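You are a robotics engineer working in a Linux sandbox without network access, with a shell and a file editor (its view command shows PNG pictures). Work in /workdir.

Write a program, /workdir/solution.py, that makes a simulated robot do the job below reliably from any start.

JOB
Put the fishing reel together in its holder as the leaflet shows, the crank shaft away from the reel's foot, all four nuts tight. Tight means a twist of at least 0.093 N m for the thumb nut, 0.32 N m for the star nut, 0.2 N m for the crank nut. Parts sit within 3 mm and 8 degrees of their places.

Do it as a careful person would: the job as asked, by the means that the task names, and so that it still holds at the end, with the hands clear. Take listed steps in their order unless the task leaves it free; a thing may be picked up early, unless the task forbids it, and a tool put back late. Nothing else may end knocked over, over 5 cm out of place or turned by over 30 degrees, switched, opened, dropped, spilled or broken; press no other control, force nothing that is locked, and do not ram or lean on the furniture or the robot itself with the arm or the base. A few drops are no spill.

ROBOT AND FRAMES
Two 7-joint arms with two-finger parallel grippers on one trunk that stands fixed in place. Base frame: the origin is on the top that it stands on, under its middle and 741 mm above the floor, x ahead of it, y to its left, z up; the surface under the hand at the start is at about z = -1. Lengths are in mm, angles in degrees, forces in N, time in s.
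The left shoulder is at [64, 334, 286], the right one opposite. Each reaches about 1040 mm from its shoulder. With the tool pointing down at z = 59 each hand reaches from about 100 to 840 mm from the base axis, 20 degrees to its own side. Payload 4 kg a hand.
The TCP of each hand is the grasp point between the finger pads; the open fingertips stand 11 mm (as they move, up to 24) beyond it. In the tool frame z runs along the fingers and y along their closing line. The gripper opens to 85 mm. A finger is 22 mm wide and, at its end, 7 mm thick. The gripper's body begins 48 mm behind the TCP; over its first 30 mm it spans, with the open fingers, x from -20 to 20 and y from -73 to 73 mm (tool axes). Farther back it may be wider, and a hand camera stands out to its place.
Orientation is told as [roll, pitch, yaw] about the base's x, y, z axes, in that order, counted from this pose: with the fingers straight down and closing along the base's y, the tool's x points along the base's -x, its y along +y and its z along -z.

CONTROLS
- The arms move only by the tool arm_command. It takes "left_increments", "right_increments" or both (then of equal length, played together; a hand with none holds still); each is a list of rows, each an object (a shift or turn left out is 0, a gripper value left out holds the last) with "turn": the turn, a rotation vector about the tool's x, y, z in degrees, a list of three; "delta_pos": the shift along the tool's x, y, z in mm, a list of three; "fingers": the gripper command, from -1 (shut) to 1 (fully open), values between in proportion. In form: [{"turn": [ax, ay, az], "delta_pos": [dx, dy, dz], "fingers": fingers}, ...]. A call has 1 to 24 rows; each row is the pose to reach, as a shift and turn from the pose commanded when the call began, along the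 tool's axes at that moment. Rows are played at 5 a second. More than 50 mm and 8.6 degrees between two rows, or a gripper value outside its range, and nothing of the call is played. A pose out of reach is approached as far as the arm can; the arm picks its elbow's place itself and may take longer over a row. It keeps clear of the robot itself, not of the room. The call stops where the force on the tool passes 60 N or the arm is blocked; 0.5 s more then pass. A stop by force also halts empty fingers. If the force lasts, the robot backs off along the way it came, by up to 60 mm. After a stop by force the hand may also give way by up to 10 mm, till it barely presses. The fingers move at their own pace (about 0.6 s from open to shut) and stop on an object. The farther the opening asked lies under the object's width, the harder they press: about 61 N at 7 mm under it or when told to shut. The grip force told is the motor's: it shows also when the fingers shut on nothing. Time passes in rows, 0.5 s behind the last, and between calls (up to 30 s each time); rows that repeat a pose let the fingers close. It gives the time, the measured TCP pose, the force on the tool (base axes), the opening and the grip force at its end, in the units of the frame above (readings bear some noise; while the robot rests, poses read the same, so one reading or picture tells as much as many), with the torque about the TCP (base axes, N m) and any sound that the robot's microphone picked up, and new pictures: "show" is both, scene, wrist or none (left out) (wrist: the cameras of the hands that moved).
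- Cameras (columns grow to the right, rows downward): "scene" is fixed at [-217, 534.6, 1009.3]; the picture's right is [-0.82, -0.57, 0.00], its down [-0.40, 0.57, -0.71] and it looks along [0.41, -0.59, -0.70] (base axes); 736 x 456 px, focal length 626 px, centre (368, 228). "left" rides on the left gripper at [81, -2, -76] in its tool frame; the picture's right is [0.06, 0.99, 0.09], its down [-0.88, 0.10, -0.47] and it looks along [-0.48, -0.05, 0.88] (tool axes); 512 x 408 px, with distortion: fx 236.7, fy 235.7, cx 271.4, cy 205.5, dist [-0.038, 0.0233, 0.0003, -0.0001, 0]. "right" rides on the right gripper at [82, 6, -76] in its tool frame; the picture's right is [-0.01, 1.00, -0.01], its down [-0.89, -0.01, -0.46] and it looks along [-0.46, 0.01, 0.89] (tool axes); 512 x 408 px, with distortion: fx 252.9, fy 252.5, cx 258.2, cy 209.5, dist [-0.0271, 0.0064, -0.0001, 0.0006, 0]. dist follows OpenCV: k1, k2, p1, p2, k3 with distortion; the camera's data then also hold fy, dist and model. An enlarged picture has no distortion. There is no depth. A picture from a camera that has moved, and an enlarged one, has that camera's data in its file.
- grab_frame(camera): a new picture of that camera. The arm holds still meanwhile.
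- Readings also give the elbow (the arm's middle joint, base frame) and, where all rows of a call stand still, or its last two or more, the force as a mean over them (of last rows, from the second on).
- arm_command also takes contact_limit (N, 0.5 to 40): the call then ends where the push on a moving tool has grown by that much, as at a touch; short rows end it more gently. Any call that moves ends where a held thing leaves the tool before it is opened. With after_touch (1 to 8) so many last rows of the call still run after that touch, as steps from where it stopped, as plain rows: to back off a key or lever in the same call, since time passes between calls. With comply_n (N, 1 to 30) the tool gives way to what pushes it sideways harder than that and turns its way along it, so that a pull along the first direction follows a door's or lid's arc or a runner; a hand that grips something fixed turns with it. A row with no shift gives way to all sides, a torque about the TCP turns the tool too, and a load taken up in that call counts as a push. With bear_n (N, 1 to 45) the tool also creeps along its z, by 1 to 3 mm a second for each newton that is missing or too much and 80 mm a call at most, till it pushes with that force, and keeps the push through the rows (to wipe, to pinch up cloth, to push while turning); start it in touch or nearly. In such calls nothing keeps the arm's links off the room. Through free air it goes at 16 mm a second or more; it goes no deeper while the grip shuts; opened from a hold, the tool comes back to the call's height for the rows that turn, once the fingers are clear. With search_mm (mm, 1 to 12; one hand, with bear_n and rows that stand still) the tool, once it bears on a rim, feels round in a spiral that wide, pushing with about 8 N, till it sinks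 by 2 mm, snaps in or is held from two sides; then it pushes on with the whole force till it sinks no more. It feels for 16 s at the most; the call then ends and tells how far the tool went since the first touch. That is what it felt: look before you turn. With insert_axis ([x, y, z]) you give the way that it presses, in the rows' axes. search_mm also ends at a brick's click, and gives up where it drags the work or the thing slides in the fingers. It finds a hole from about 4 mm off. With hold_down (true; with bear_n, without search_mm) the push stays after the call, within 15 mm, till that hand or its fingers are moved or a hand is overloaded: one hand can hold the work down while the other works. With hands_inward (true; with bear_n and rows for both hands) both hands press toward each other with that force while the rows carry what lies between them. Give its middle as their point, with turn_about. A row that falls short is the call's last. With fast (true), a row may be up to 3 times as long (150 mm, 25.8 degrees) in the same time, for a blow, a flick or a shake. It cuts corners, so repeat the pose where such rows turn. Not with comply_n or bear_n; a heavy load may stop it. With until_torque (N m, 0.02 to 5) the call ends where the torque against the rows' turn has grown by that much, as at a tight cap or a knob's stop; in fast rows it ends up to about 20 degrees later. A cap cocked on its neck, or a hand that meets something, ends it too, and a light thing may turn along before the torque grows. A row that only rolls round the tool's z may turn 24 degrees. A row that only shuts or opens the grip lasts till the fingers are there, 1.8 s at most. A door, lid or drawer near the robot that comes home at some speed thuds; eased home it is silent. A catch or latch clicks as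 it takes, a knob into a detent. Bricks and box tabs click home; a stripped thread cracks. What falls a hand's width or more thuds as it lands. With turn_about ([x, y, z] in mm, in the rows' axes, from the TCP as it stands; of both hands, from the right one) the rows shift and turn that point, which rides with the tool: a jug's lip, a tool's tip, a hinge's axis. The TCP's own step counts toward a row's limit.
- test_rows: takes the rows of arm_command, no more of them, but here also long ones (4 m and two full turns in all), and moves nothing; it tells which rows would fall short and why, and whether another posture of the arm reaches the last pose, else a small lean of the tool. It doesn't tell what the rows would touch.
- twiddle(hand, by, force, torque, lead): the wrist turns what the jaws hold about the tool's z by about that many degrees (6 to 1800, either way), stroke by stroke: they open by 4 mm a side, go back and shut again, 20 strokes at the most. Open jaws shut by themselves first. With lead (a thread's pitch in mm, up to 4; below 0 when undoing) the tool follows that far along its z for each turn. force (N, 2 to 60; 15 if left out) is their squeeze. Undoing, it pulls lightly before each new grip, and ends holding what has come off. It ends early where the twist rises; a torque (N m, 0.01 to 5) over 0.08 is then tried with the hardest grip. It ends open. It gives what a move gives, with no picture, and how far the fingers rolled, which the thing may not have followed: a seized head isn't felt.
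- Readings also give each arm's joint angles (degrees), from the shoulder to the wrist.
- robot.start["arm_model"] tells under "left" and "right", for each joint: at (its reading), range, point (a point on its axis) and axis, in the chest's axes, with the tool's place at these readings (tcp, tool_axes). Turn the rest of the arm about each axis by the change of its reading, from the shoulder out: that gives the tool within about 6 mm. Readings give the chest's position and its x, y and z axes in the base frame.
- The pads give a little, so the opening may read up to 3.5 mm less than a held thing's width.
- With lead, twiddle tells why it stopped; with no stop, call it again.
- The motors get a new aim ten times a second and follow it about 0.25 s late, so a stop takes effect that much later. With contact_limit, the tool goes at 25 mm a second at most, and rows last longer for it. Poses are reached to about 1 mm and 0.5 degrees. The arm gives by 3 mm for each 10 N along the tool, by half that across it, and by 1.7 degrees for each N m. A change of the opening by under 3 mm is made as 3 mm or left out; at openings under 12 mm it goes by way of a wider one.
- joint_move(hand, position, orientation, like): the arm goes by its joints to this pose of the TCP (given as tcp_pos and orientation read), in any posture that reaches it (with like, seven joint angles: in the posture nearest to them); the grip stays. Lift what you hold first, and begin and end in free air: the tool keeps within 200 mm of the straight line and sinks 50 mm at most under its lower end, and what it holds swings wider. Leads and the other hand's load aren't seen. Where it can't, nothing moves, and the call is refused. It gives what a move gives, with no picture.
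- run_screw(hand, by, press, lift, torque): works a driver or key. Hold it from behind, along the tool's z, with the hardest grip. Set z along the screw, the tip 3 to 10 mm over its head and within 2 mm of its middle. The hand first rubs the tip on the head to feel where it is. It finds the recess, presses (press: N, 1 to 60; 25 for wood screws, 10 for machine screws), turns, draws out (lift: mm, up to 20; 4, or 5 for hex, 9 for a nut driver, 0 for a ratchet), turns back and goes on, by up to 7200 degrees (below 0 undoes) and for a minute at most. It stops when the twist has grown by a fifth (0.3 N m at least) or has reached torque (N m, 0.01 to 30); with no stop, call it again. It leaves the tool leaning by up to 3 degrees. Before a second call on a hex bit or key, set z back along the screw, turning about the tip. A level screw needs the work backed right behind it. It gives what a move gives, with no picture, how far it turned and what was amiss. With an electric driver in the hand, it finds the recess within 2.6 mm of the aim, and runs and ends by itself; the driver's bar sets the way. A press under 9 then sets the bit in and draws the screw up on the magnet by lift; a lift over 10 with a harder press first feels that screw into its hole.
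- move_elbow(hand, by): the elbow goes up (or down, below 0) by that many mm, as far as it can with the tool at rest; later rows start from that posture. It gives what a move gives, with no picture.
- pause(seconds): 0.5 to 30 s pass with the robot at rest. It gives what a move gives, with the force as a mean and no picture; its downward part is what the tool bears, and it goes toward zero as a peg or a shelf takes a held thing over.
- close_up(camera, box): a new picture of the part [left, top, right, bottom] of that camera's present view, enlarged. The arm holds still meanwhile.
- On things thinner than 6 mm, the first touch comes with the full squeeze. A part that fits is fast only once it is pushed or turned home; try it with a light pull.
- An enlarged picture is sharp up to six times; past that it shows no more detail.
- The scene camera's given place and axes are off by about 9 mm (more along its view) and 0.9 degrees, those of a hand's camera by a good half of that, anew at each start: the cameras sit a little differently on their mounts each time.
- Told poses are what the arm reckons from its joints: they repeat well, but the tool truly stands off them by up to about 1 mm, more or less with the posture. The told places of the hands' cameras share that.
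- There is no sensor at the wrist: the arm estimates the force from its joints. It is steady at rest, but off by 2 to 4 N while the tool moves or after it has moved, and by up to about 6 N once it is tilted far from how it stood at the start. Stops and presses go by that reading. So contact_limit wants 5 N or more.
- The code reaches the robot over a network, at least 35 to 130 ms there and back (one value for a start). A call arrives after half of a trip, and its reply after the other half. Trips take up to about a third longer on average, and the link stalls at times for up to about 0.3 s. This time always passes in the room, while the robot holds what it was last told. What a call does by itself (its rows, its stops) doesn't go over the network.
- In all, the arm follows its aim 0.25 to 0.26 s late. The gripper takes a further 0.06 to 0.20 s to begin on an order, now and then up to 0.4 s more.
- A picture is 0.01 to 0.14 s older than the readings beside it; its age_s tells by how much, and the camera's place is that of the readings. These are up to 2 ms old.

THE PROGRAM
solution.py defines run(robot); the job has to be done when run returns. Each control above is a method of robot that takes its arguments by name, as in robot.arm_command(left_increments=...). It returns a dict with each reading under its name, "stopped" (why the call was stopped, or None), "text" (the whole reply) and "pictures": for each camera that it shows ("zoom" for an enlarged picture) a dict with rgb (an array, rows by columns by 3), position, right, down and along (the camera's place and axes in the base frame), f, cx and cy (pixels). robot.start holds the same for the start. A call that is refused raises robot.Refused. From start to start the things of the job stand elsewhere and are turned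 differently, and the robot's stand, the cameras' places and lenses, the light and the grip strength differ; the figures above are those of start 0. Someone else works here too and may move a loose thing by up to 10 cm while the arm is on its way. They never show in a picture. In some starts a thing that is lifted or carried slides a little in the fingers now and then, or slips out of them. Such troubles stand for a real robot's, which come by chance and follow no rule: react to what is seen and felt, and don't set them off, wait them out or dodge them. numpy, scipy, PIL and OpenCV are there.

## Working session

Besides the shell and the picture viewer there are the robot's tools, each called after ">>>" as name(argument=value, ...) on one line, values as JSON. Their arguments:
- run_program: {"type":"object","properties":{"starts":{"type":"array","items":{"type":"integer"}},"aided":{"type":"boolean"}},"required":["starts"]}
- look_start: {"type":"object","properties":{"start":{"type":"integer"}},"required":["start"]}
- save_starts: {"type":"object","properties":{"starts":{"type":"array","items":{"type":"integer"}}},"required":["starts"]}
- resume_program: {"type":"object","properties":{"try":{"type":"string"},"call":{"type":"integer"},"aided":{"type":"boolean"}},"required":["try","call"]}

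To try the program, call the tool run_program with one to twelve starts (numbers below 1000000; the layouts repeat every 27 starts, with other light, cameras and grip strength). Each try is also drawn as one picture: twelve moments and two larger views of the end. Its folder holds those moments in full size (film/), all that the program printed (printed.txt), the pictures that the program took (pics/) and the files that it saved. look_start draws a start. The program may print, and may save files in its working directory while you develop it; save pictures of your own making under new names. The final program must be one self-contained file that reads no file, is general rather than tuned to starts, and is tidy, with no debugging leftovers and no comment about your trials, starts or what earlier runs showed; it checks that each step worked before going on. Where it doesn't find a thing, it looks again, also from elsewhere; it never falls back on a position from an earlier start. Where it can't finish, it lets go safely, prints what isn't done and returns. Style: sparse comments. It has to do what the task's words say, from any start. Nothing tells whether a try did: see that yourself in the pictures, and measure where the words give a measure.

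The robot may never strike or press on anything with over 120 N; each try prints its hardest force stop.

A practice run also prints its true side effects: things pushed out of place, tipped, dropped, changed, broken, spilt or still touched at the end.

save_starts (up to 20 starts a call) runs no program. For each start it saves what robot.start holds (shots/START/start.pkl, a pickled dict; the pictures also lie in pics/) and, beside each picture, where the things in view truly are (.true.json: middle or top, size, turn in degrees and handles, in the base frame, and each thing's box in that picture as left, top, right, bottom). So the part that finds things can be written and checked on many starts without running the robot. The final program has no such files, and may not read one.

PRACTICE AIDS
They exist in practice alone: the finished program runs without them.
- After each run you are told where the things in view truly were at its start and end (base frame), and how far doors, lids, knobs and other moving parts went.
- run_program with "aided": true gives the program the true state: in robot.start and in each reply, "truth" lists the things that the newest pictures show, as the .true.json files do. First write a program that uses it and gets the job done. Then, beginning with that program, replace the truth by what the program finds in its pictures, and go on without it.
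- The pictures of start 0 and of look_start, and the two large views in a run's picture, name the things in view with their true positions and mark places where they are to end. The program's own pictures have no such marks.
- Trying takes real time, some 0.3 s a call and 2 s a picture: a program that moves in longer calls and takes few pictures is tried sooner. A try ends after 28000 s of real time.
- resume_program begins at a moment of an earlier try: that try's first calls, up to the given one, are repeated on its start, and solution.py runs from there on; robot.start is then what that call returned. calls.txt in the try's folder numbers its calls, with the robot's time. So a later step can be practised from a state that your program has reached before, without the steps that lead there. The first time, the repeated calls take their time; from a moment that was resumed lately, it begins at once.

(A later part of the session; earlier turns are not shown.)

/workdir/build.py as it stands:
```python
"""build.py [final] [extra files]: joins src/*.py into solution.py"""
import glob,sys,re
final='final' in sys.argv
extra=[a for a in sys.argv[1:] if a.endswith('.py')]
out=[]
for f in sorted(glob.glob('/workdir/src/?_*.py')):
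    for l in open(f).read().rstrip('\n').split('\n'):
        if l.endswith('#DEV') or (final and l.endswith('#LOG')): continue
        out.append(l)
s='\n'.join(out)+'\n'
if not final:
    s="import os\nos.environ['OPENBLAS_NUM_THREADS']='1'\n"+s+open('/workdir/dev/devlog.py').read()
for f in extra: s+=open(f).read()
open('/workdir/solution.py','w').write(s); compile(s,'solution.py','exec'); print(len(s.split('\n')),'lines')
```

```bash
cd /workdir; cat src/h_grasps.py src/i_handling.py
```

```text
from g_finding import *  #DEV


# ---------------------------------------------------------------- choosing a grasp

def pad_place(kind, tilt, upward):
    """Where in the part's frame the fingertips' end goes, so that tilted pads hold as much of it as they
    can and stay off the bench. Both frames have y along the closing line; upward is the vertical."""
    ends = lattice(20, 0.5, b=Z) + (kind.floor + 20) * Z
    across, _, along = ry(tilt)[:3, :3].T
    corners = ends[:, None] + [11 * across, -11 * across]
    free = corners[..., 2].min(1) > kind.floor - 0.01
    if upward[2] < 0.5:
        free &= (corners @ upward).min(1) > (kind.shape.skin @ upward).min() + 1.6
    axis = np.linspace(kind.floor, kind.height, 40)[:, None] * Z - ends[:, None]
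    depth = np.minimum(11 - abs(axis @ across), axis @ along)
    return ends[np.argmax(free * np.sqrt(depth.clip(0)).sum(1))]


class Grasp:
    """A way to hold a part: spun about its axis and tilted about the fingers' closing line."""

    def __init__(self, arm, thing, spin, tilt):
        self.arm, self.thing, self.spin, self.tilt = arm, thing, spin, tilt
        kind = thing.kind
        upward = (thing.T @ rz(spin))[2, :3]
        end = pad_place(kind, tilt, upward) if tilt else kind.floor * Z
        self.tool = pose((*kind.axle, 0)) @ rz(spin) @ tool(end, 0, tilt) @ up(-tip(kind.width))
        self.opening, self.cost, self.seat = kind.width + 14, 0, None

    def poses(self, T):
        """The tool at the part, just over it and well back from it."""
        at = T @ self.tool
        tips = apply(at, [(x, 0, tip(self.opening)) for x in (-11, 11)])[:, 2].min()
        over = up(max(apply(T, self.thing.shape.skin)[:, 2].max() - tips, 0) + 7) @ at
        return [at, over, over @ up(-60)]


class Planner(Finder):
    def __init__(self, robot, wanted):
        super().__init__(robot, wanted)
        self.failed = []

    def awkwardness(self, arm, poses, width, bodies):
        """A cost for working at these poses, from the joints' ends and the nearness of other things."""
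        strain = max(map(arm.strain, poses))
        if strain > 0.97:
            return np.inf
        balls = arm.balls(poses, width)
        clear = gaps(balls, bodies, 30)
        if clear.min() < 0.5 or (balls[:, 2] - balls[:, 3]).min() < self.table - 1:
            return np.inf
        repeats = sum(a is arm and norm(change(T, poses[0])) < 25 for a, T in self.failed)
        return 8 * np.exp(-clear / 5).sum() + 2 * strain ** 4 + 4 * repeats

    def rate(self, grasp):
        arm, thing = grasp.arm, grasp.thing
        poses, bodies = grasp.poses(thing.T), self.obstacles([thing])
        lean = 180 - slant(poses[0])
        if lean > 62 or (grasp.tilt and abs(poses[0][2, 1]) > 0.1):
            return np.inf
        cost = self.awkwardness(arm, poses, grasp.opening, bodies)
        if cost > 3:
            narrow = 1 + self.awkwardness(arm, poses, thing.kind.width + 7, bodies)
            if narrow < cost:
                cost, grasp.opening = narrow, thing.kind.width + 7
        hidden = cost < np.inf and not in_sight(arm.camera(poses[1])[:3, 3], thing.middle[None], bodies)[0]
        return cost + lean / 20 + 2 * hidden + abs(arm.coordinates(poses[0])[6]) / 300

    def grasps(self, thing, tilts):
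        spins = range(0, 360, {STAR_NUT: 60, CRANK: 180}.get(thing.kind, 15))
        found = [Grasp(arm, thing, spin, tilt) for arm, spin, tilt in product(self.arms, spins, tilts)]
        for grasp in found:
            grasp.cost = self.rate(grasp) + 0.4 * (grasp.arm.T[2, 3] > LOOKOUT + 20)
        return sorted((grasp for grasp in found if grasp.cost < np.inf), key=lambda grasp: grasp.cost)

    def mounting_cost(self, arm, step, yaw):
        """The cost of fitting the part with the camera facing along yaw, in the frame's axes."""
        kind = step.kind
        T = self.frame @ tool(np.add((*step.at, step.seat + kind.floor + tip(kind.width)), (*kind.axle, 0)), yaw)
        poses = [T, up(self.reel_top + 15 - step.seat) @ T]
        cost = self.awkwardness(arm, poses, step.opening, self.obstacles(self.reel if step.twist else ()))
        turn = arm.coordinates(T)[6]
        return cost + (abs(turn - STROKE) / 30 if step.twist else abs(turn) / 300)

    def direct(self, thing, step):
        """The best grasp that also serves for fitting the part, with the seat that suits it."""
        period = (not step.twist and thing.kind.period) or 15
        mounting = lru_cache(None)(lambda arm, yaw: self.mounting_cost(arm, step, yaw))
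        grasps = self.grasps(thing, [0])
        for grasp in grasps:
            cost, yaw = min((mounting(grasp.arm, round((yaw + grasp.spin) / 15) % 24 * 15), yaw)
                            for yaw in step.yaw + np.arange(0, 359, period))
            grasp.cost, grasp.seat = grasp.cost + cost, pose((*step.at, step.seat)) @ rz(yaw)
        return min((grasp for grasp in grasps if grasp.cost < np.inf), key=lambda grasp: grasp.cost, default=None)

    def free_spot(self, arm, load, without=()):
        """A tool pose that stands the load upright on open bench near the reel."""
        bodies = self.obstacles(without)
        spots = self.holder.T[:3, 3] - BOARD * Z + lattice(300, 20)
        room = np.min([body.shape.distance(body.local(spots + 8 * Z)) for body in bodies], axis=0) - load.kind.radius
        helpers = [a for a in self.arms if a.strain(tool(self.frame[:3, 3] + 100 * Z, bearing(a.shoulder - self.frame[:3, 3]))) < 0.85]
        reach = np.min([abs(norm((spots - a.shoulder)[:, :2], axis=1) - 460) for a in helpers or self.arms], axis=0)
        cost = norm(spots - self.frame[:3, 3], axis=1) / 100 + (reach / 170) ** 4 + 6 * np.exp(-room / 25)
        cost[(room < 25) | (norm(spots, axis=1) < 170) | (abs(self.leaflet.local(spots)[:, 1] + 350) > 180)] = np.inf
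        best = np.inf, None
        for i in np.argsort(cost)[:240:3]:
            if cost[i] + 1 < best[0]:
                for yaw in range(0, 360, 30):
                    T = pose(spots[i]) @ rz(yaw) @ inv(load.T)
                    total = cost[i] + self.awkwardness(arm, [T, up(45) @ T, up(100) @ T], load.kind.width + 20, bodies)
                    best = min(best, (total, T), key=lambda option: option[0])
        return best

    def plan(self, step):
        """A grasp for fitting the part or, failing that, for first standing it somewhere handier."""
        things = self.known(step.kind)
        things = [t for t in things if t.score > SURE] or things[:1]
        stacked = [t for t in things if slant(t.T) < 5 and t.T[2, 3] > self.table + 8]
        direct = [grasp for grasp in (self.direct(thing, step) for thing in things) if grasp]
        best = min(direct, key=lambda grasp: grasp.cost - 3 * (grasp.thing in stacked), default=None)
        for thing in things if not best or best.cost > 9 else ():
            if slant(thing.T) > 80 and thing.kind in (PILLAR, THUMB_NUT, SMALL_GEAR):
                ends = [Thing(thing.kind, T) for T in (thing.T, thing.T @ up(thing.kind.height) @ rx(180))]
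                thing.T = min(ends, key=lambda end: self.relay(thing, end.T)[0]).T
            cost, grasp = self.relay(thing, thing.T)
            if grasp and (not best or cost < best.cost):
                best, grasp.cost = grasp, cost
        if not best:
            raise Trouble("the %s cannot be gripped where it is" % step.kind.name)
        return best

    def relay(self, thing, T):
        thing.T, best, tried = T, (np.inf, None), set()
        for grasp in self.grasps(thing, (0, 12, -12, 25, -25, 45, -45, 60, -60)):
            if (grasp.arm, grasp.tilt) not in tried and grasp.cost + 2 < best[0]:
                tried.add((grasp.arm, grasp.tilt))
                cost, _ = self.free_spot(grasp.arm, Thing(thing.kind, inv(grasp.tool)), [thing])
                best = min(best, (grasp.cost + cost + abs(grasp.tilt) / 20, grasp), key=lambda option: option[0])
        return best
from h_grasps import *  #DEV


# ---------------------------------------------------------------- taking and putting down

class Handler(Planner):
    def approach(self, grasp):
        """Goes over the part and looks at it and its neighbours; None if it is not quite where it was."""
        arm, thing = grasp.arm, grasp.thing
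        self.send(arm, grasp.poses(thing.T)[2], max(grasp.opening, 45))
        seen, view = self.examine(arm, thing.kind, thing.T, 14, [thing])
        moved = norm(change(grasp.poses(thing.T)[0], grasp.poses(seen.T)[0]))
        log('  hover', seen.score, change(thing.T, seen.T)); snap('hover' + thing.kind.name, view, [(seen.shape, seen.T)])  #LOG
        if seen.score < LIKELY:
            self.loose.remove(thing)
            self.find(thing.kind, thing.middle)
            return None
        thing.T, thing.score = seen.T, max(seen.score, thing.score)
        others = [t for t in self.loose if t is not thing]
        for other, gap in zip(others, gaps(arm.balls(grasp.poses(thing.T)[:1], grasp.opening), others)):
            if gap < 12:
                again, _ = self.examine(arm, other.kind, other.T, 8, [other])
                other.T = again.T if again.score > SURE else other.T
        return view if moved < 12 and self.rate(grasp) < grasp.cost + 2 else None

    def pick(self, grasp, first_view):
        arm, thing, kind = grasp.arm, grasp.thing, grasp.thing.kind
        if not arm.line(grasp.poses(thing.T)[1], width=grasp.opening, rest=True):
            raise Trouble("the hand did not get to the " + kind.name)
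        view = self.look(arm, thing.middle, kind.extent + 5, [thing])
        T = refine([first_view, view], [kind.shape], thing.T, (2, 2, 1.5, 0.3, 0.3, 4), (3, 1.5, 0.7, 0.5), kind.middle)
        log('  over', likeness(view, kind.shape, T), change(thing.T, T), 'z', T[2, 3] - self.table); snap('over' + kind.name, view, [(kind.shape, T)])  #LOG
        if likeness(view, kind.shape, T) < FAINT:
            raise Trouble("the %s has moved" % kind.name)
        thing.T = T
        at, over, _ = grasp.poses(T)
        arm.line(up(-3) @ over, 4, rest=True)
        if arm.feel(at, 3):
            if arm.T[2, 3] > at[2, 3] + 2.5:
                raise Trouble("the fingers met something beside the " + kind.name)
            arm.rise(1)
        arm.grip(0)
        arm.grip(0)
        if not -4 < arm.width - kind.width < 2.5:
            raise Trouble("the fingers missed the " + kind.name)
        self.loose.remove(thing)
        arm.load, arm.load_seen = Thing(kind, inv(arm.T) @ T), None
        self.measure_load(arm)

    def measure_load(self, arm):
        """Follows the part in the fingers by how its picture has changed since it was taken."""
        kind, grip = arm.load.kind, arm.load.kind.grip
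        view = self.look(arm, apply(arm.T, arm.load.middle), kind.extent + 7)

        def fitted(H, spread, reaches):
            x, _ = fit([(view, kind.shape)], lambda x: [view.tool @ nudge(H @ grip, x) @ inv(grip)], spread, reaches)
            H = nudge(H @ grip, x) @ inv(grip)
            return Thing(kind, H, likeness(view, kind.shape, view.tool @ H))

        loose = (1.5, 0.4, 2, 0.7, 2, 2)
        if not arm.load_seen:
            before = arm.load.T  #LOG
            arm.load = fitted(arm.load.T, (0.4, 1, 0.2, 1, 0.5, 3), (2, 1, 0.5))
            arm.load_seen = fitted(arm.load.T, loose, (1, 0.5, 0.5))
            log('  gripped', arm.width, arm.load.score, change(before @ grip, arm.load.T @ grip), 'bias', change(arm.load.T @ grip, arm.load_seen.T @ grip), 'at', (arm.load.T @ grip)[:3, 3]); snap('grip' + kind.name, view, [(kind.shape, view.tool @ arm.load.T)])  #LOG
            return
        last = arm.load_seen
        seen = fitted(last.T, loose, (1, 0.5))
        if seen.score < 0.8 * last.score:
            tries = [fitted(nudge(last.T @ grip, np.array([x, 0, z, 0, turn, 0])) @ inv(grip), (2, 0.4, 3, 1, 6, 4), (3, 2, 1, 0.5))
                     for x, z, turn in product((-3, 0, 3), (-3, 0, 3, 7), (-10, 0, 10))]
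            seen = max([seen] + tries, key=lambda t: t.score)
        log('  in hand', arm.width, seen.score, change(last.T @ grip, seen.T @ grip))  #LOG
        if seen.score < 0.8 * last.score or norm(change(last.T @ grip, seen.T @ grip)) > 1.5: log('  SLID'); snap('slid' + kind.name, view, [(kind.shape, view.tool @ seen.T)])  #LOG
        if arm.width < kind.width - 4.5 or seen.score < 0.45 * last.score:
            raise Trouble("the %s slipped" % kind.name)
        if norm(change(last.T @ grip, seen.T @ grip) * [1, 1, 1, 0.5, 0.5, 0.5]) > 0.6:
            arm.load.T, arm.load_seen = seen.T @ inv(last.T) @ arm.load.T, seen

    def release(self, arm, opening, height):
        arm.load = None
        arm.grip(opening)
        arm.rise(height)

    def set_down(self, arm):
        kind = arm.load.kind
        _, T = self.free_spot(arm, arm.load)
        if T is None:
            raise Trouble("no room to put down the " + kind.name)
        place = T @ arm.load.T
        self.send(arm, up(25) @ T)
        self.measure_load(arm)
        T = place @ inv(arm.load.T)
        if not arm.feel(up(5) @ T, 4):
            arm.feel(up(-8) @ T, 1)
        log('  set down', six(inv(place) @ arm.T @ arm.load.T), place[:3, 3])  #LOG
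        self.loose.append(Thing(kind, place))
        self.release(arm, kind.width + 20, 45)

    def fetch(self, step):
        """Takes a part for this step in a grasp that serves for fitting it."""
        for _ in range(8):
            if not self.known(step.kind):
                self.find(step.kind)
            if not self.known(step.kind):
                raise Trouble("no %s was found" % step.kind.name)
            grasp = self.plan(step)
            arm, at = grasp.arm, grasp.poses(grasp.thing.T)[0]
            log(' plan', arm.name, grasp.thing.middle, 'spin', grasp.spin, 'tilt', grasp.tilt, 'open', grasp.opening, 'cost', grasp.cost, 'relay' if grasp.seat is None else '')  #LOG
            try:
                view = self.approach(grasp)
                if not view:
                    continue
                self.pick(grasp, view)
            except Trouble as trouble:
                log('  TROUBLE', trouble)  #LOG
                self.failed.append((arm, at))
                if norm(change(arm.T, at)[:3]) < 70:
                    self.release(arm, grasp.opening, 25)
                continue
            if not arm.rise(22):
                raise Trouble("the %s did not come up" % step.kind.name)
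            if grasp.seat is not None:
                return arm, grasp.seat
            self.set_down(arm)
        raise Trouble("the %s could not be picked up" % step.kind.name)

    def recover(self):
        """Puts down what a hand still holds, and looks for what it has lost."""
        for arm in self.arms:
            if not arm.load:
                continue
            kind = arm.load.kind
            arm.grip(0)
            try:
                if arm.width < kind.width - 4.5:
                    raise Trouble("the %s slipped" % kind.name)
                self.set_down(arm)
            except Trouble as trouble:
                log('  TROUBLE in recovery', trouble)  #LOG
                last = apply(arm.T, arm.load.middle)
                self.release(arm, kind.width + 10, 30)
                self.find(kind, last)
```

```bash
cd /workdir; cat src/j_assembly.py dev/devlog.py; cat tmp/ed.py tmp/ld.py tmp/dv.py tmp/sheet.py
```

```text
from i_handling import *  #DEV


# ---------------------------------------------------------------- putting the reel together

class Step:
    """A part goes on at height entry and comes to rest at seat. A nut is then screwed
    down by six turns of its pitch, and tightened to twist (N m)."""

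    def __init__(self, kind, at, entry, seat, yaw=0, pitch=0, twist=0):
        self.kind, self.at, self.entry, self.seat, self.yaw = kind, at, entry, seat, yaw
        self.pitch, self.twist = pitch, twist
        self.home = seat - 6 * pitch
        self.opening = 56 if kind is STAR_NUT else kind.width + 9


STEPS = [
    Step(PILLAR, ROD_A, 96, 20), Step(PILLAR, ROD_B, 96, 20), Step(PILLAR, PIN, 34, 20),
    Step(SPOOL, (0, 0), 18, 7.5),
    Step(PLATE, (0, 0), 96, 60.3),
    Step(LARGE_GEAR, SHAFT, 124, 65.5, yaw=90), Step(SMALL_GEAR, (0, 0), 78, 65.5, yaw=15),
    Step(COLLAR, SHAFT, 124, 74.5),
    Step(COVER, (0, 0), 96, 65.5),
    Step(THUMB_NUT, ROD_A, 96, 88, pitch=0.8, twist=0.3), Step(THUMB_NUT, ROD_B, 96, 88, pitch=0.8, twist=0.3),
    Step(STAR_NUT, SHAFT, 124, 101.2, pitch=1.25, twist=0.8),
    Step(CRANK, SHAFT, 124, 105.8),
    Step(CRANK_NUT, SHAFT, 124, 121.3, pitch=1.25, twist=0.5),
]
OFFSETS = [0 * Z, 0 * Z, *1.1 * heading(np.array([0, 180, 90, 270])), *2 * heading(np.arange(0, 360, 60))]


class Fitter(Handler):
    def measure_reel(self, arm):
        """Follows the reel, which has some play in its holder."""
        view = self.look(arm, apply(self.frame, 0.5 * self.reel_top * Z), 72, self.reel)
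        view.screens += [Body(arm.load.shape, view.tool @ arm.load.T)] if arm.load else []
        parts = [part for part in self.reel if part.kind in (FRAME, PLATE, COVER)]
        pairs = [(view.behind([Body(p.shape, self.frame @ p.T) for p in self.reel if p is not part]), part.shape)
                 for part in parts]
        results = []
        for yaw in (0, 4, -4, 8, -8):
            results.append(fit(pairs, lambda x: [nudge(self.frame, x) @ part.T for part in parts],
                               (1, 1, 0.3, 0.05, 0.05, 2), (2.5, 1.2, 0.7), (0, 0, 0, 0, 0, yaw)))
            if results[-1][1] > 0.6:
                break
        x, quality = max(results, key=lambda result: result[1])
        log('  reel', x, quality)  #LOG
        if quality > 0.3:
            self.frame = nudge(self.frame, x)

    def insert(self, arm, step, seat):
        def held(height, offset=0 * Z):
            return pose(offset) @ self.frame @ up(height - step.seat) @ seat @ inv(arm.load.T)

        if step.at == SHAFT or step.kind is SMALL_GEAR:
            plate = next(part for part in self.reel if part.kind is PLATE)
            seat = pose((apply(plate.T, (*step.at, 0)) - seat[:3, 3]) * FLAT) @ seat
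        self.send(arm, held(self.reel_top + 14))
        for offset in OFFSETS:
            for height in (step.entry + 8, step.entry + 3):
                self.measure_load(arm)
                self.measure_reel(arm)
                if not arm.line(held(height, offset), 6, rest=True):
                    raise Trouble("the %s did not get over its place" % step.kind.name)
            log('  aimed', six(inv(self.frame @ seat) @ arm.T @ arm.load.T))  #LOG
            legs = [(step.entry - 5, 1), (step.seat + 4, 3)] if step.entry > step.seat + 12 else []
            touched = any(arm.feel(held(height, offset), pace) for height, pace in legs + [(step.seat - 4, 1)])
            depth = (inv(self.frame) @ arm.T @ arm.load.T)[2, 3] - step.seat
            log('  down', touched, depth, six(inv(self.frame @ seat) @ arm.T @ arm.load.T), arm.force, 'RETRY' if depth > 1.5 else '')  #LOG
            self.measure_load(arm)
            if (inv(self.frame) @ arm.T @ arm.load.T)[2, 3] < step.seat + 1.5:
                return
            arm.line(held(step.entry + 8, offset), 5, rest=True)
        arm.line(held(self.reel_top + 14), 6)
        raise Trouble("the %s did not go on" % step.kind.name)

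    def screw(self, arm, step, turned=0):
        """Runs the nut down in strokes of the wrist, then tightens it in small turns."""
        kind, centre, idle, felt = step.kind, up(step.pitch * turned / 360) @ arm.aim, [], []

        def room():
            return arm.coordinates(arm.aim)[6] + STROKE

        def regrip(width):
            arm.grip(step.opening)
            idle.append(arm.twist)
            arm.roll(-60 * ((2 * STROKE + 10 - room()) // 60))
            sunk = step.pitch * min(turned / 360, 6)
            arm.line(tool(centre[:3, 3] - sunk * Z, bearing(-arm.aim[:, 0])), rest=True)
            idle.append(arm.twist)
            arm.grip(width)
            if arm.width < kind.width - 2.8 and not width:
                raise Trouble("the %s is not between the fingers" % kind.name)

        arm.load = None
        while turned < 1980:
            before = room()
            arrived = arm.roll(min(before, 2000 - turned), until_torque=0.3)
            turned += max(before - room(), 20)
            log('   stroke', turned, arrived, arm.twist, arm.width, arm.force, arm.joints[2])  #LOG
            if not arrived and arm.twist > 0.25:
                break
            regrip(kind.width - 3)
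        regrip(0)
        while turned < 3400:
            lack = step.twist - np.mean(felt[-3:] or 0)
            if lack < 0 and len(felt) >= 3:
                return
            if len(felt) > 25 and np.mean(felt[-12:]) > 0.55 * step.twist:
                return
            if room() < 5:
                regrip(0)
            turn = np.clip(20 * min(lack, step.twist - np.mean(felt[-1:] or 0)) / step.twist, 2, 14)
            arm.play(2 * [arm.aim @ rz(turn)])
            turned += turn
            felt.append(arm.twist - np.mean(idle))
            log('   turn', turned, felt[-1], arm.force)  #LOG
        raise Trouble("the %s did not come tight" % kind.name)

    def inspect(self, arm, step, T):
        """The part as it is seen in its place, in the frame's axes; None if it is not there."""
        kind = step.kind
        for turn in (0, 70, 70):
            if turn:
                c = arm.coordinates(arm.aim)
                self.travel(arm, arm.placed([*c[:6], wrap(c[6] + turn, 240)]))
            self.measure_reel(arm)
            view = self.look(arm, apply(self.frame @ T, kind.middle), kind.extent + 6)
            seen = locate([view], kind, self.frame @ T, 1.5)
            part = Thing(kind, inv(self.frame) @ seen.T)
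            twisted = kind.period >= 180 and abs(wrap(bearing(part.T[:, 0]), kind.period)) > 6
            log('  seen', seen.score, change(T, part.T)); snap('seen' + kind.name, view, [(kind.shape, seen.T)])  #LOG
            if likeness(view, kind.shape, seen.T) > FAINT and norm(change(T, part.T)[:3]) < 2.5 and not twisted:
                return part
        return None

    def mount(self, step):
        arm, seat = self.fetch(step)
        self.insert(arm, step, seat)
        if step.twist:
            self.screw(arm, step)
        self.release(arm, step.opening, max(self.reel_top - step.home, step.kind.height) - step.kind.floor + 16)
        arm.grip(60)
        part = self.inspect(arm, step, up(step.home - step.seat) @ seat)
        if not part:
            log('  UNSEEN')  #LOG
        self.reel.append(part or Thing(step.kind, up(step.home - step.seat) @ seat))
        self.wanted.remove(step.kind)

    def assemble(self, todo):
        self.survey()
        attempts = 0
        while todo:
            log('STEP', len(STEPS) - len(todo), todo[0].kind.name); checkpoint(self, todo)  #LOG
            try:
                self.mount(todo[0])
                del todo[0]
                attempts = 0
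            except Trouble as trouble:
                log('  TROUBLE', trouble)  #LOG
                self.recover()
                attempts += 1
                if attempts == 4:
                    raise


def run(robot):
    robot = Counted(robot)  #LOG
    todo = list(STEPS)
    fitter = Fitter(robot, [BLOCK] + [step.kind for step in STEPS])
    try:
        fitter.assemble(todo)
    except Trouble as trouble:
        print("Stopped: %s. Not fitted: %s." % (trouble, ", ".join(step.kind.name for step in todo)))
    for arm in sorted(fitter.arms, key=lambda arm: arm.T[2, 3]):
        fitter.park(arm, fitter.frame[:3, 3])
    log('END', time.process_time())  #LOG
import pickle, time, os
np.set_printoptions(precision=2, suppress=True, linewidth=200)
_LOG = open('log.txt', 'w'); _STATE = {'t': 0, 'n': 0}
def log(*a): print('[%d %.0f]' % (_STATE['n'], _STATE['t']), *[round(float(v), 2) if isinstance(v, float) else v for v in a], file=_LOG, flush=True)
def six(T): return np.r_[T[:3, 3], turn_of(T)]
def note_reply(arm, reply):
    _STATE['t'] = reply['t']
    extra = [l for l in reply['text'].split('\n') if not l.startswith(('t:', 'left_', 'right_', 'chest', 'left joints', 'right joints'))]
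    arm.joints = np.array(reply[arm.name + '_joint angles']); arm.reply = reply
    if extra or reply['stopped']: log('    >', ' | '.join(extra).replace('the force on the tool changed by as much as was asked; the commanded pose now lies on the row\'s line, as far along as the tool got', 'TOUCH')[:300])
class Counted:
    def __init__(s, r): s.r = r; s.start = r.start; s.Refused = r.Refused
    def __getattr__(s, k):
        def f(**a):
            r = getattr(s.r, k)(**a); _STATE['n'] += 1
            if 'truth' in r: _STATE['truth'] = r['truth']
            return r
        return f
def snap(tag, view, items):
    k = 1.5
    im = cv2.resize((255 * (view.rgb / 255.) ** .8).astype('u1'), None, fx=k, fy=k, interpolation=cv2.INTER_CUBIC)
    for (shape, T), col in zip(items, [(255, 0, 0), (0, 255, 0), (255, 0, 255), (0, 255, 255)] * 9):
        for u, v in visible_edges(view, shape, T, 7)[1]:
            cv2.circle(im, (int(((u + .5) * k - .5) * 16), int(((v + .5) * k - .5) * 16)), 16, col, -1, cv2.LINE_AA, 4)
    os.makedirs('snaps', exist_ok=True)
    cv2.imwrite('snaps/%04d_%s.jpg' % (_STATE['n'], tag.replace(' ', '_')), im[::-1, ::-1, ::-1])

def plain(o):
    if isinstance(o, View): return dict(_='view', rgb=o.rgb, f=o.f, centre=o.centre, told=o.told, T=o.T, cast=o.grey, tool=getattr(o, 'tool', None), screens=plain(o.screens))
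    if isinstance(o, Thing): return dict(_='thing', name=o.kind.name, T=o.T)
    if isinstance(o, Body): return dict(_='body', T=o.T, shape={k: v for k, v in vars(o.shape).items() if k in ('tubes', 'blocks', 'corners')})
    if isinstance(o, dict): return {k: plain(v) for k, v in o.items()}
    if isinstance(o, (list, tuple)): return [plain(v) for v in o]
    return o
KEEP = False
def keep(tag, o):
    if KEEP: pickle.dump((tag, plain(o)), open('kept.pkl', 'ab'))

def checkpoint(b, todo):
    pickle.dump(plain(dict(frame=b.frame, table=b.table, holder=b.holder, leaflet=b.leaflet, reel=b.reel, loose=b.loose, scores=[t.score for t in b.loose], cartons=b.cartons, left=len(todo),
        arms=[dict(correction=a.correction, grey=a.grey, mount=a.mount, shoulder=a.shoulder, T=a.T, lens={k: a.lens[k] for k in ('f', 'cx', 'cy')}) for a in b.arms])), open('state_%d.pkl' % _STATE['n'], 'wb'))
def sub(fn,a,b):
    s=open(fn).read(); assert s.count(a)==1,(fn,a,s.count(a)); open(fn,'w').write(s.replace(a,b))
def between(fn,a,b,new):
    s=open(fn).read(); i=s.index(a); j=s.index(b,i) if b else len(s); open(fn,'w').write(s[:i]+new+s[j:])
import sys,pickle,os
os.environ['OPENBLAS_NUM_THREADS']='1'
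sys.path[:0]=['/workdir/src','/workdir/tmp']
from dv import *
import c_parts
KINDS={k.name:k for k in vars(c_parts).values() if isinstance(k,Kind)}
TRUE={'spacer pillar':'pillar','line spool':'spool','double crank':'crank','spool block':'block'}
def rich(o):
    if isinstance(o,dict):
        t=o.get('_')
        if t=='view':
            v=View.__new__(View); v.rgb,v.f,v.centre,v.told,v.T,v.grey,v.tool=[o[k] for k in('rgb','f','centre','told','T','cast','tool')]
            v.screens=rich(o['screens']); v.fields={}; return v
        if t=='thing': return Thing(KINDS[o['name']],o['T'])
        if t=='body':
            s=Shape(); vars(s).update(o['shape']); return Body(s,o['T'])
        return {k:rich(v) for k,v in o.items()}
    if isinstance(o,list): return [rich(v) for v in o]
    return o
def load(fn,tags=None):
    out=[]
    with open(fn if fn.endswith('pkl') else fn+'/kept.pkl','rb') as f:
        while True:
            try: t,o=pickle.load(f)
            except EOFError: return out
            if tags is None or t in tags: out.append((t,rich(o)))
def true_pose(t):
    T=pose(t['centre'])@rz(t['yaw'])@up(-t['size'][2]/2)
    return T@pose([0,-5,0]) if t['name']=='reel frame' else T
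def kind_of(t): return KINDS.get(TRUE.get(t['name'],t['name']))
import sys,pickle; sys.path[:0]=['/workdir/src','/workdir/tmp']
from d_vision import *
from sheet import sheet
np.set_printoptions(precision=2,suppress=True,linewidth=170)
def draw(view,items,k=2,gamma=1.):
    im=cv2.resize((255*(view.rgb/255.)**gamma).astype('u1'),None,fx=k,fy=k,interpolation=cv2.INTER_CUBIC)
    for (shape,T),col in zip(items,[(255,0,0),(0,255,0),(255,0,255),(0,255,255)]*5):
        for u,v in visible_edges(view,shape,T,6)[1]:
            cv2.circle(im,(int(((u+.5)*k-.5)*16),int(((v+.5)*k-.5)*16)),14,col,-1,cv2.LINE_AA,4)
    return im
def ortho(view,T,z,half,s):
    g=(np.arange(int(2*half*s))+.5)/s-half
    X,Y=np.meshgrid(g,-g)
    return sample(view.rgb,view.project(apply(T,np.stack([X,Y,X*0+z],-1))))
from scipy.ndimage import maximum_filter
def grads(v):
    if not hasattr(v,'gx'):
        v.gx=cv2.Sobel(v.smooth,-1,1,0,ksize=1)/2; v.gy=cv2.Sobel(v.smooth,-1,0,1,ksize=1)/2
    return v.gx,v.gy
def evidence(v,P,tan):
    """thin edge evidence at 3D points P (...,3) with tangents"""
    gx,gy=grads(v); uv=v.project(P); t=unit(v.project(P+.1*tan)-uv); n=(t[...,::-1]*[1,-1]).astype('f4')
    g=[norm(sample(gx,uv+k*n)*n[...,:1]+sample(gy,uv+k*n)*n[...,1:],axis=-1) for k in (-1.2,0,1.2)]
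    return np.maximum(g[1]-np.maximum(g[0],g[2]),0)/(g[1]+4*v.grain)*v.inside(uv)*3
def peaks(M,a,b,n=10):
    M=cv2.GaussianBlur(M,(0,0),.8)
    i,j=np.nonzero((M==maximum_filter(M,7))); o=np.argsort(-M[i,j])[:n]
    return ' '.join(f'({a[j[k]]:.2f},{b[i[k]]:.2f}):{M[i[k],j[k]]:.2f}' for k in o)
def ringmap(VT,at,rr,zz,step=.05,n=8,na=48):
    r=np.arange(*rr,step); z=np.arange(*zz,step*1.5); M=np.zeros((len(z),len(r)))
    for q,(v,T) in enumerate(VT):
        out=heading(np.arange(na)*360/na+q*3.3); tan=(out[:,[1,0,2]]*[-1,1,0])@T[:3,:3].T
        P=np.array([*at,0])+r[None,:,None,None]*out+z[:,None,None,None]*Z
        M+=evidence(v,apply(T,P.reshape(-1,na,3)),tan).mean(-1).reshape(M.shape)/len(VT)
    return peaks(M,r,z,n)
def linemap(VT,axis,span,aa,bb,step=.05,n=6):
    """lines along axis; the two other coordinates are searched"""
    a=np.arange(*aa,step); b=np.arange(*bb,step); M=np.zeros((len(b),len(a))); e=np.eye(3); o=[k for k in range(3) if k!=axis]
    for v,T in VT:
        P=a[None,:,None,None]*e[o[0]]+b[:,None,None,None]*e[o[1]]+np.linspace(*span,8)[:,None]*e[axis]
        M+=evidence(v,apply(T,P.reshape(-1,8,3)),T[:3,axis]).mean(-1).reshape(M.shape)/len(VT)
    return peaks(M,a,b,n)
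def rodfit(VT,at,r,z0,z1,full=None):
    s=Shape().wall(r,z0,r,z1)
    x,sd,q=fit([(v,s) for v,T in VT],lambda x:[T@pose([at[0]+x[0],at[1]+x[1],0])@np.diag([1+x[2]/r,1+x[2]/r,1,1]) for v,T in VT],[2,2,2],(1.2,.6,.4))
    return x+[*at,r],round(q,2)
import numpy as np,cv2
def sheet(ims,fn,cols=4,size=(512,408)):
    ims=[cv2.resize(i,size,interpolation=cv2.INTER_AREA) if i.shape[1::-1]!=size else i for i in ims]
    while len(ims)%cols: ims.append(ims[0]*0)
    cv2.imwrite(fn,np.vstack([np.hstack(ims[i:i+cols]) for i in range(0,len(ims),cols)])[...,::-1])
```

```bash
cd /workdir; python3 build.py
```

```text
1746 lines
```

>>> run_program(starts=[17,3], aided=true)

```text
start 17: the program ran to its end; ended at 1223 s after 895 calls; force stops 0; side effects: none; picture: runs/019_start17/film.png
truly, at the start (base frame, mm): spacer pillar middle [441.0, 245.0, 20.0], turned -157.0 degrees; spacer pillar middle [467.0, -83.0, 20.0], turned 126.0 degrees; spacer pillar middle [499.0, -73.0, 20.0], turned 92.0 degrees; line spool middle [157.0, -102.0, 35.0], turned 151.0 degrees; bridge plate middle [132.0, 186.0, 32.0], turned 173.0 degrees; small gear middle [459.0, -402.0, 6.0], turned 128.0 degrees; large gear middle [405.0, -249.0, 4.0], turned 113.0 degrees; drag collar middle [448.0, -325.0, 9.0], turned 11.0 degrees; gear cover middle [268.0, -346.0, 13.0], turned 142.0 degrees; double crank middle [236.0, -224.0, 15.0], turned -136.0 degrees; thumb nut middle [190.0, 64.0, 7.0], turned -11.0 degrees; thumb nut middle [164.0, -202.0, 7.0], turned -53.0 degrees; star nut middle [458.0, 4.0, 6.0], turned -76.0 degrees; crank nut middle [530.0, 186.0, 8.0], turned -155.0 degrees; spool block middle [468.0, 147.0, 13.0], turned -73.0 degrees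; reel frame middle [357.0, -64.0, 64.0], turned -92.0 degrees
truly, at the end (base frame, mm): spacer pillar middle [314.0, -64.0, 56.0], turned -173.0 degrees; spacer pillar middle [351.0, -104.0, 56.0], turned 65.0 degrees; spacer pillar middle [353.0, -26.0, 56.0], turned 31.0 degrees; line spool middle [352.0, -65.0, 59.0], turned 134.0 degrees; bridge plate middle [353.0, -65.0, 108.0], turned -91.0 degrees; small gear middle [459.0, -402.0, 6.0], turned 128.0 degrees; large gear middle [512.0, -103.0, 4.0], turned -43.0 degrees; drag collar middle [448.0, -325.0, 9.0], turned 11.0 degrees; gear cover middle [268.0, -346.0, 13.0], turned 142.0 degrees; double crank middle [236.0, -224.0, 15.0], turned -136.0 degrees; thumb nut middle [190.0, 64.0, 7.0], turned -11.0 degrees; thumb nut middle [164.0, -202.0, 7.0], turned -53.0 degrees; star nut middle [458.0, 4.0, 6.0], turned -76.0 degrees; crank nut middle [530.0, 186.0, 8.0], turned -155.0 degrees
Stopped: the large gear could not be picked up. Not fitted: large gear, small gear, drag collar, gear cover, thumb nut, thumb nut, star nut, crank, crank nut.

start 3: the program ran to its end; ended at 1383 s after 953 calls; force stops 0; side effects: none; picture: runs/019_start3/film.png
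truly, at the start (base frame, mm): spacer pillar middle [432.0, 293.0, 16.0], turned -55.0 degrees; spacer pillar middle [570.0, -33.0, 16.0], turned 174.0 degrees; spacer pillar middle [514.0, -125.0, 16.0], turned 147.0 degrees; line spool middle [208.0, 127.0, 31.0], turned -41.0 degrees; small gear middle [479.0, -344.0, 2.0], turned 158.0 degrees; large gear middle [370.0, 285.0, 1.0], turned -70.0 degrees; drag collar middle [454.0, -190.0, 6.0], turned -138.0 degrees; gear cover middle [380.0, -342.0, 10.0], turned -132.0 degrees; double crank middle [527.0, -253.0, 12.0], turned -77.0 degrees; thumb nut middle [496.0, -75.0, 3.0], turned -128.0 degrees; thumb nut middle [551.0, -119.0, 3.0], turned 46.0 degrees; star nut middle [515.0, 68.0, 2.0], turned -5.0 degrees; crank nut middle [285.0, -266.0, 5.0], turned 76.0 degrees; float carton middle [663.0, 384.0, 46.0], turned 52.0 degrees; reel frame middle [372.0, -44.0, 60.0], turned -89.0 degrees; spool block middle [437.0, 206.0, 9.0], turned -147.0 degrees
truly, at the end (base frame, mm): spacer pillar middle [330.0, -45.0, 52.0], turned -100.0 degrees; spacer pillar middle [370.0, -83.0, 52.0], turned -95.0 degrees; line spool middle [369.0, -43.0, 55.0], turned -25.0 degrees; bridge plate middle [368.0, -44.0, 104.0], turned -89.0 degrees; small gear middle [479.0, -344.0, 2.0], turned 158.0 degrees; large gear middle [187.0, -64.0, 1.0], turned 71.0 degrees; drag collar middle [454.0, -190.0, 6.0], turned -138.0 degrees; gear cover middle [380.0, -342.0, 10.0], turned -132.0 degrees; double crank middle [527.0, -253.0, 12.0], turned -77.0 degrees; thumb nut middle [496.0, -75.0, 3.0], turned -128.0 degrees; thumb nut middle [551.0, -119.0, 3.0], turned 46.0 degrees; star nut middle [515.0, 68.0, 2.0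], turned -5.0 degrees; crank nut middle [285.0, -266.0, 5.0], turned 76.0 degrees
Stopped: the large gear could not be picked up. Not fitted: large gear, small gear, drag collar, gear cover, thumb nut, thumb nut, star nut, crank, crank nut.
```

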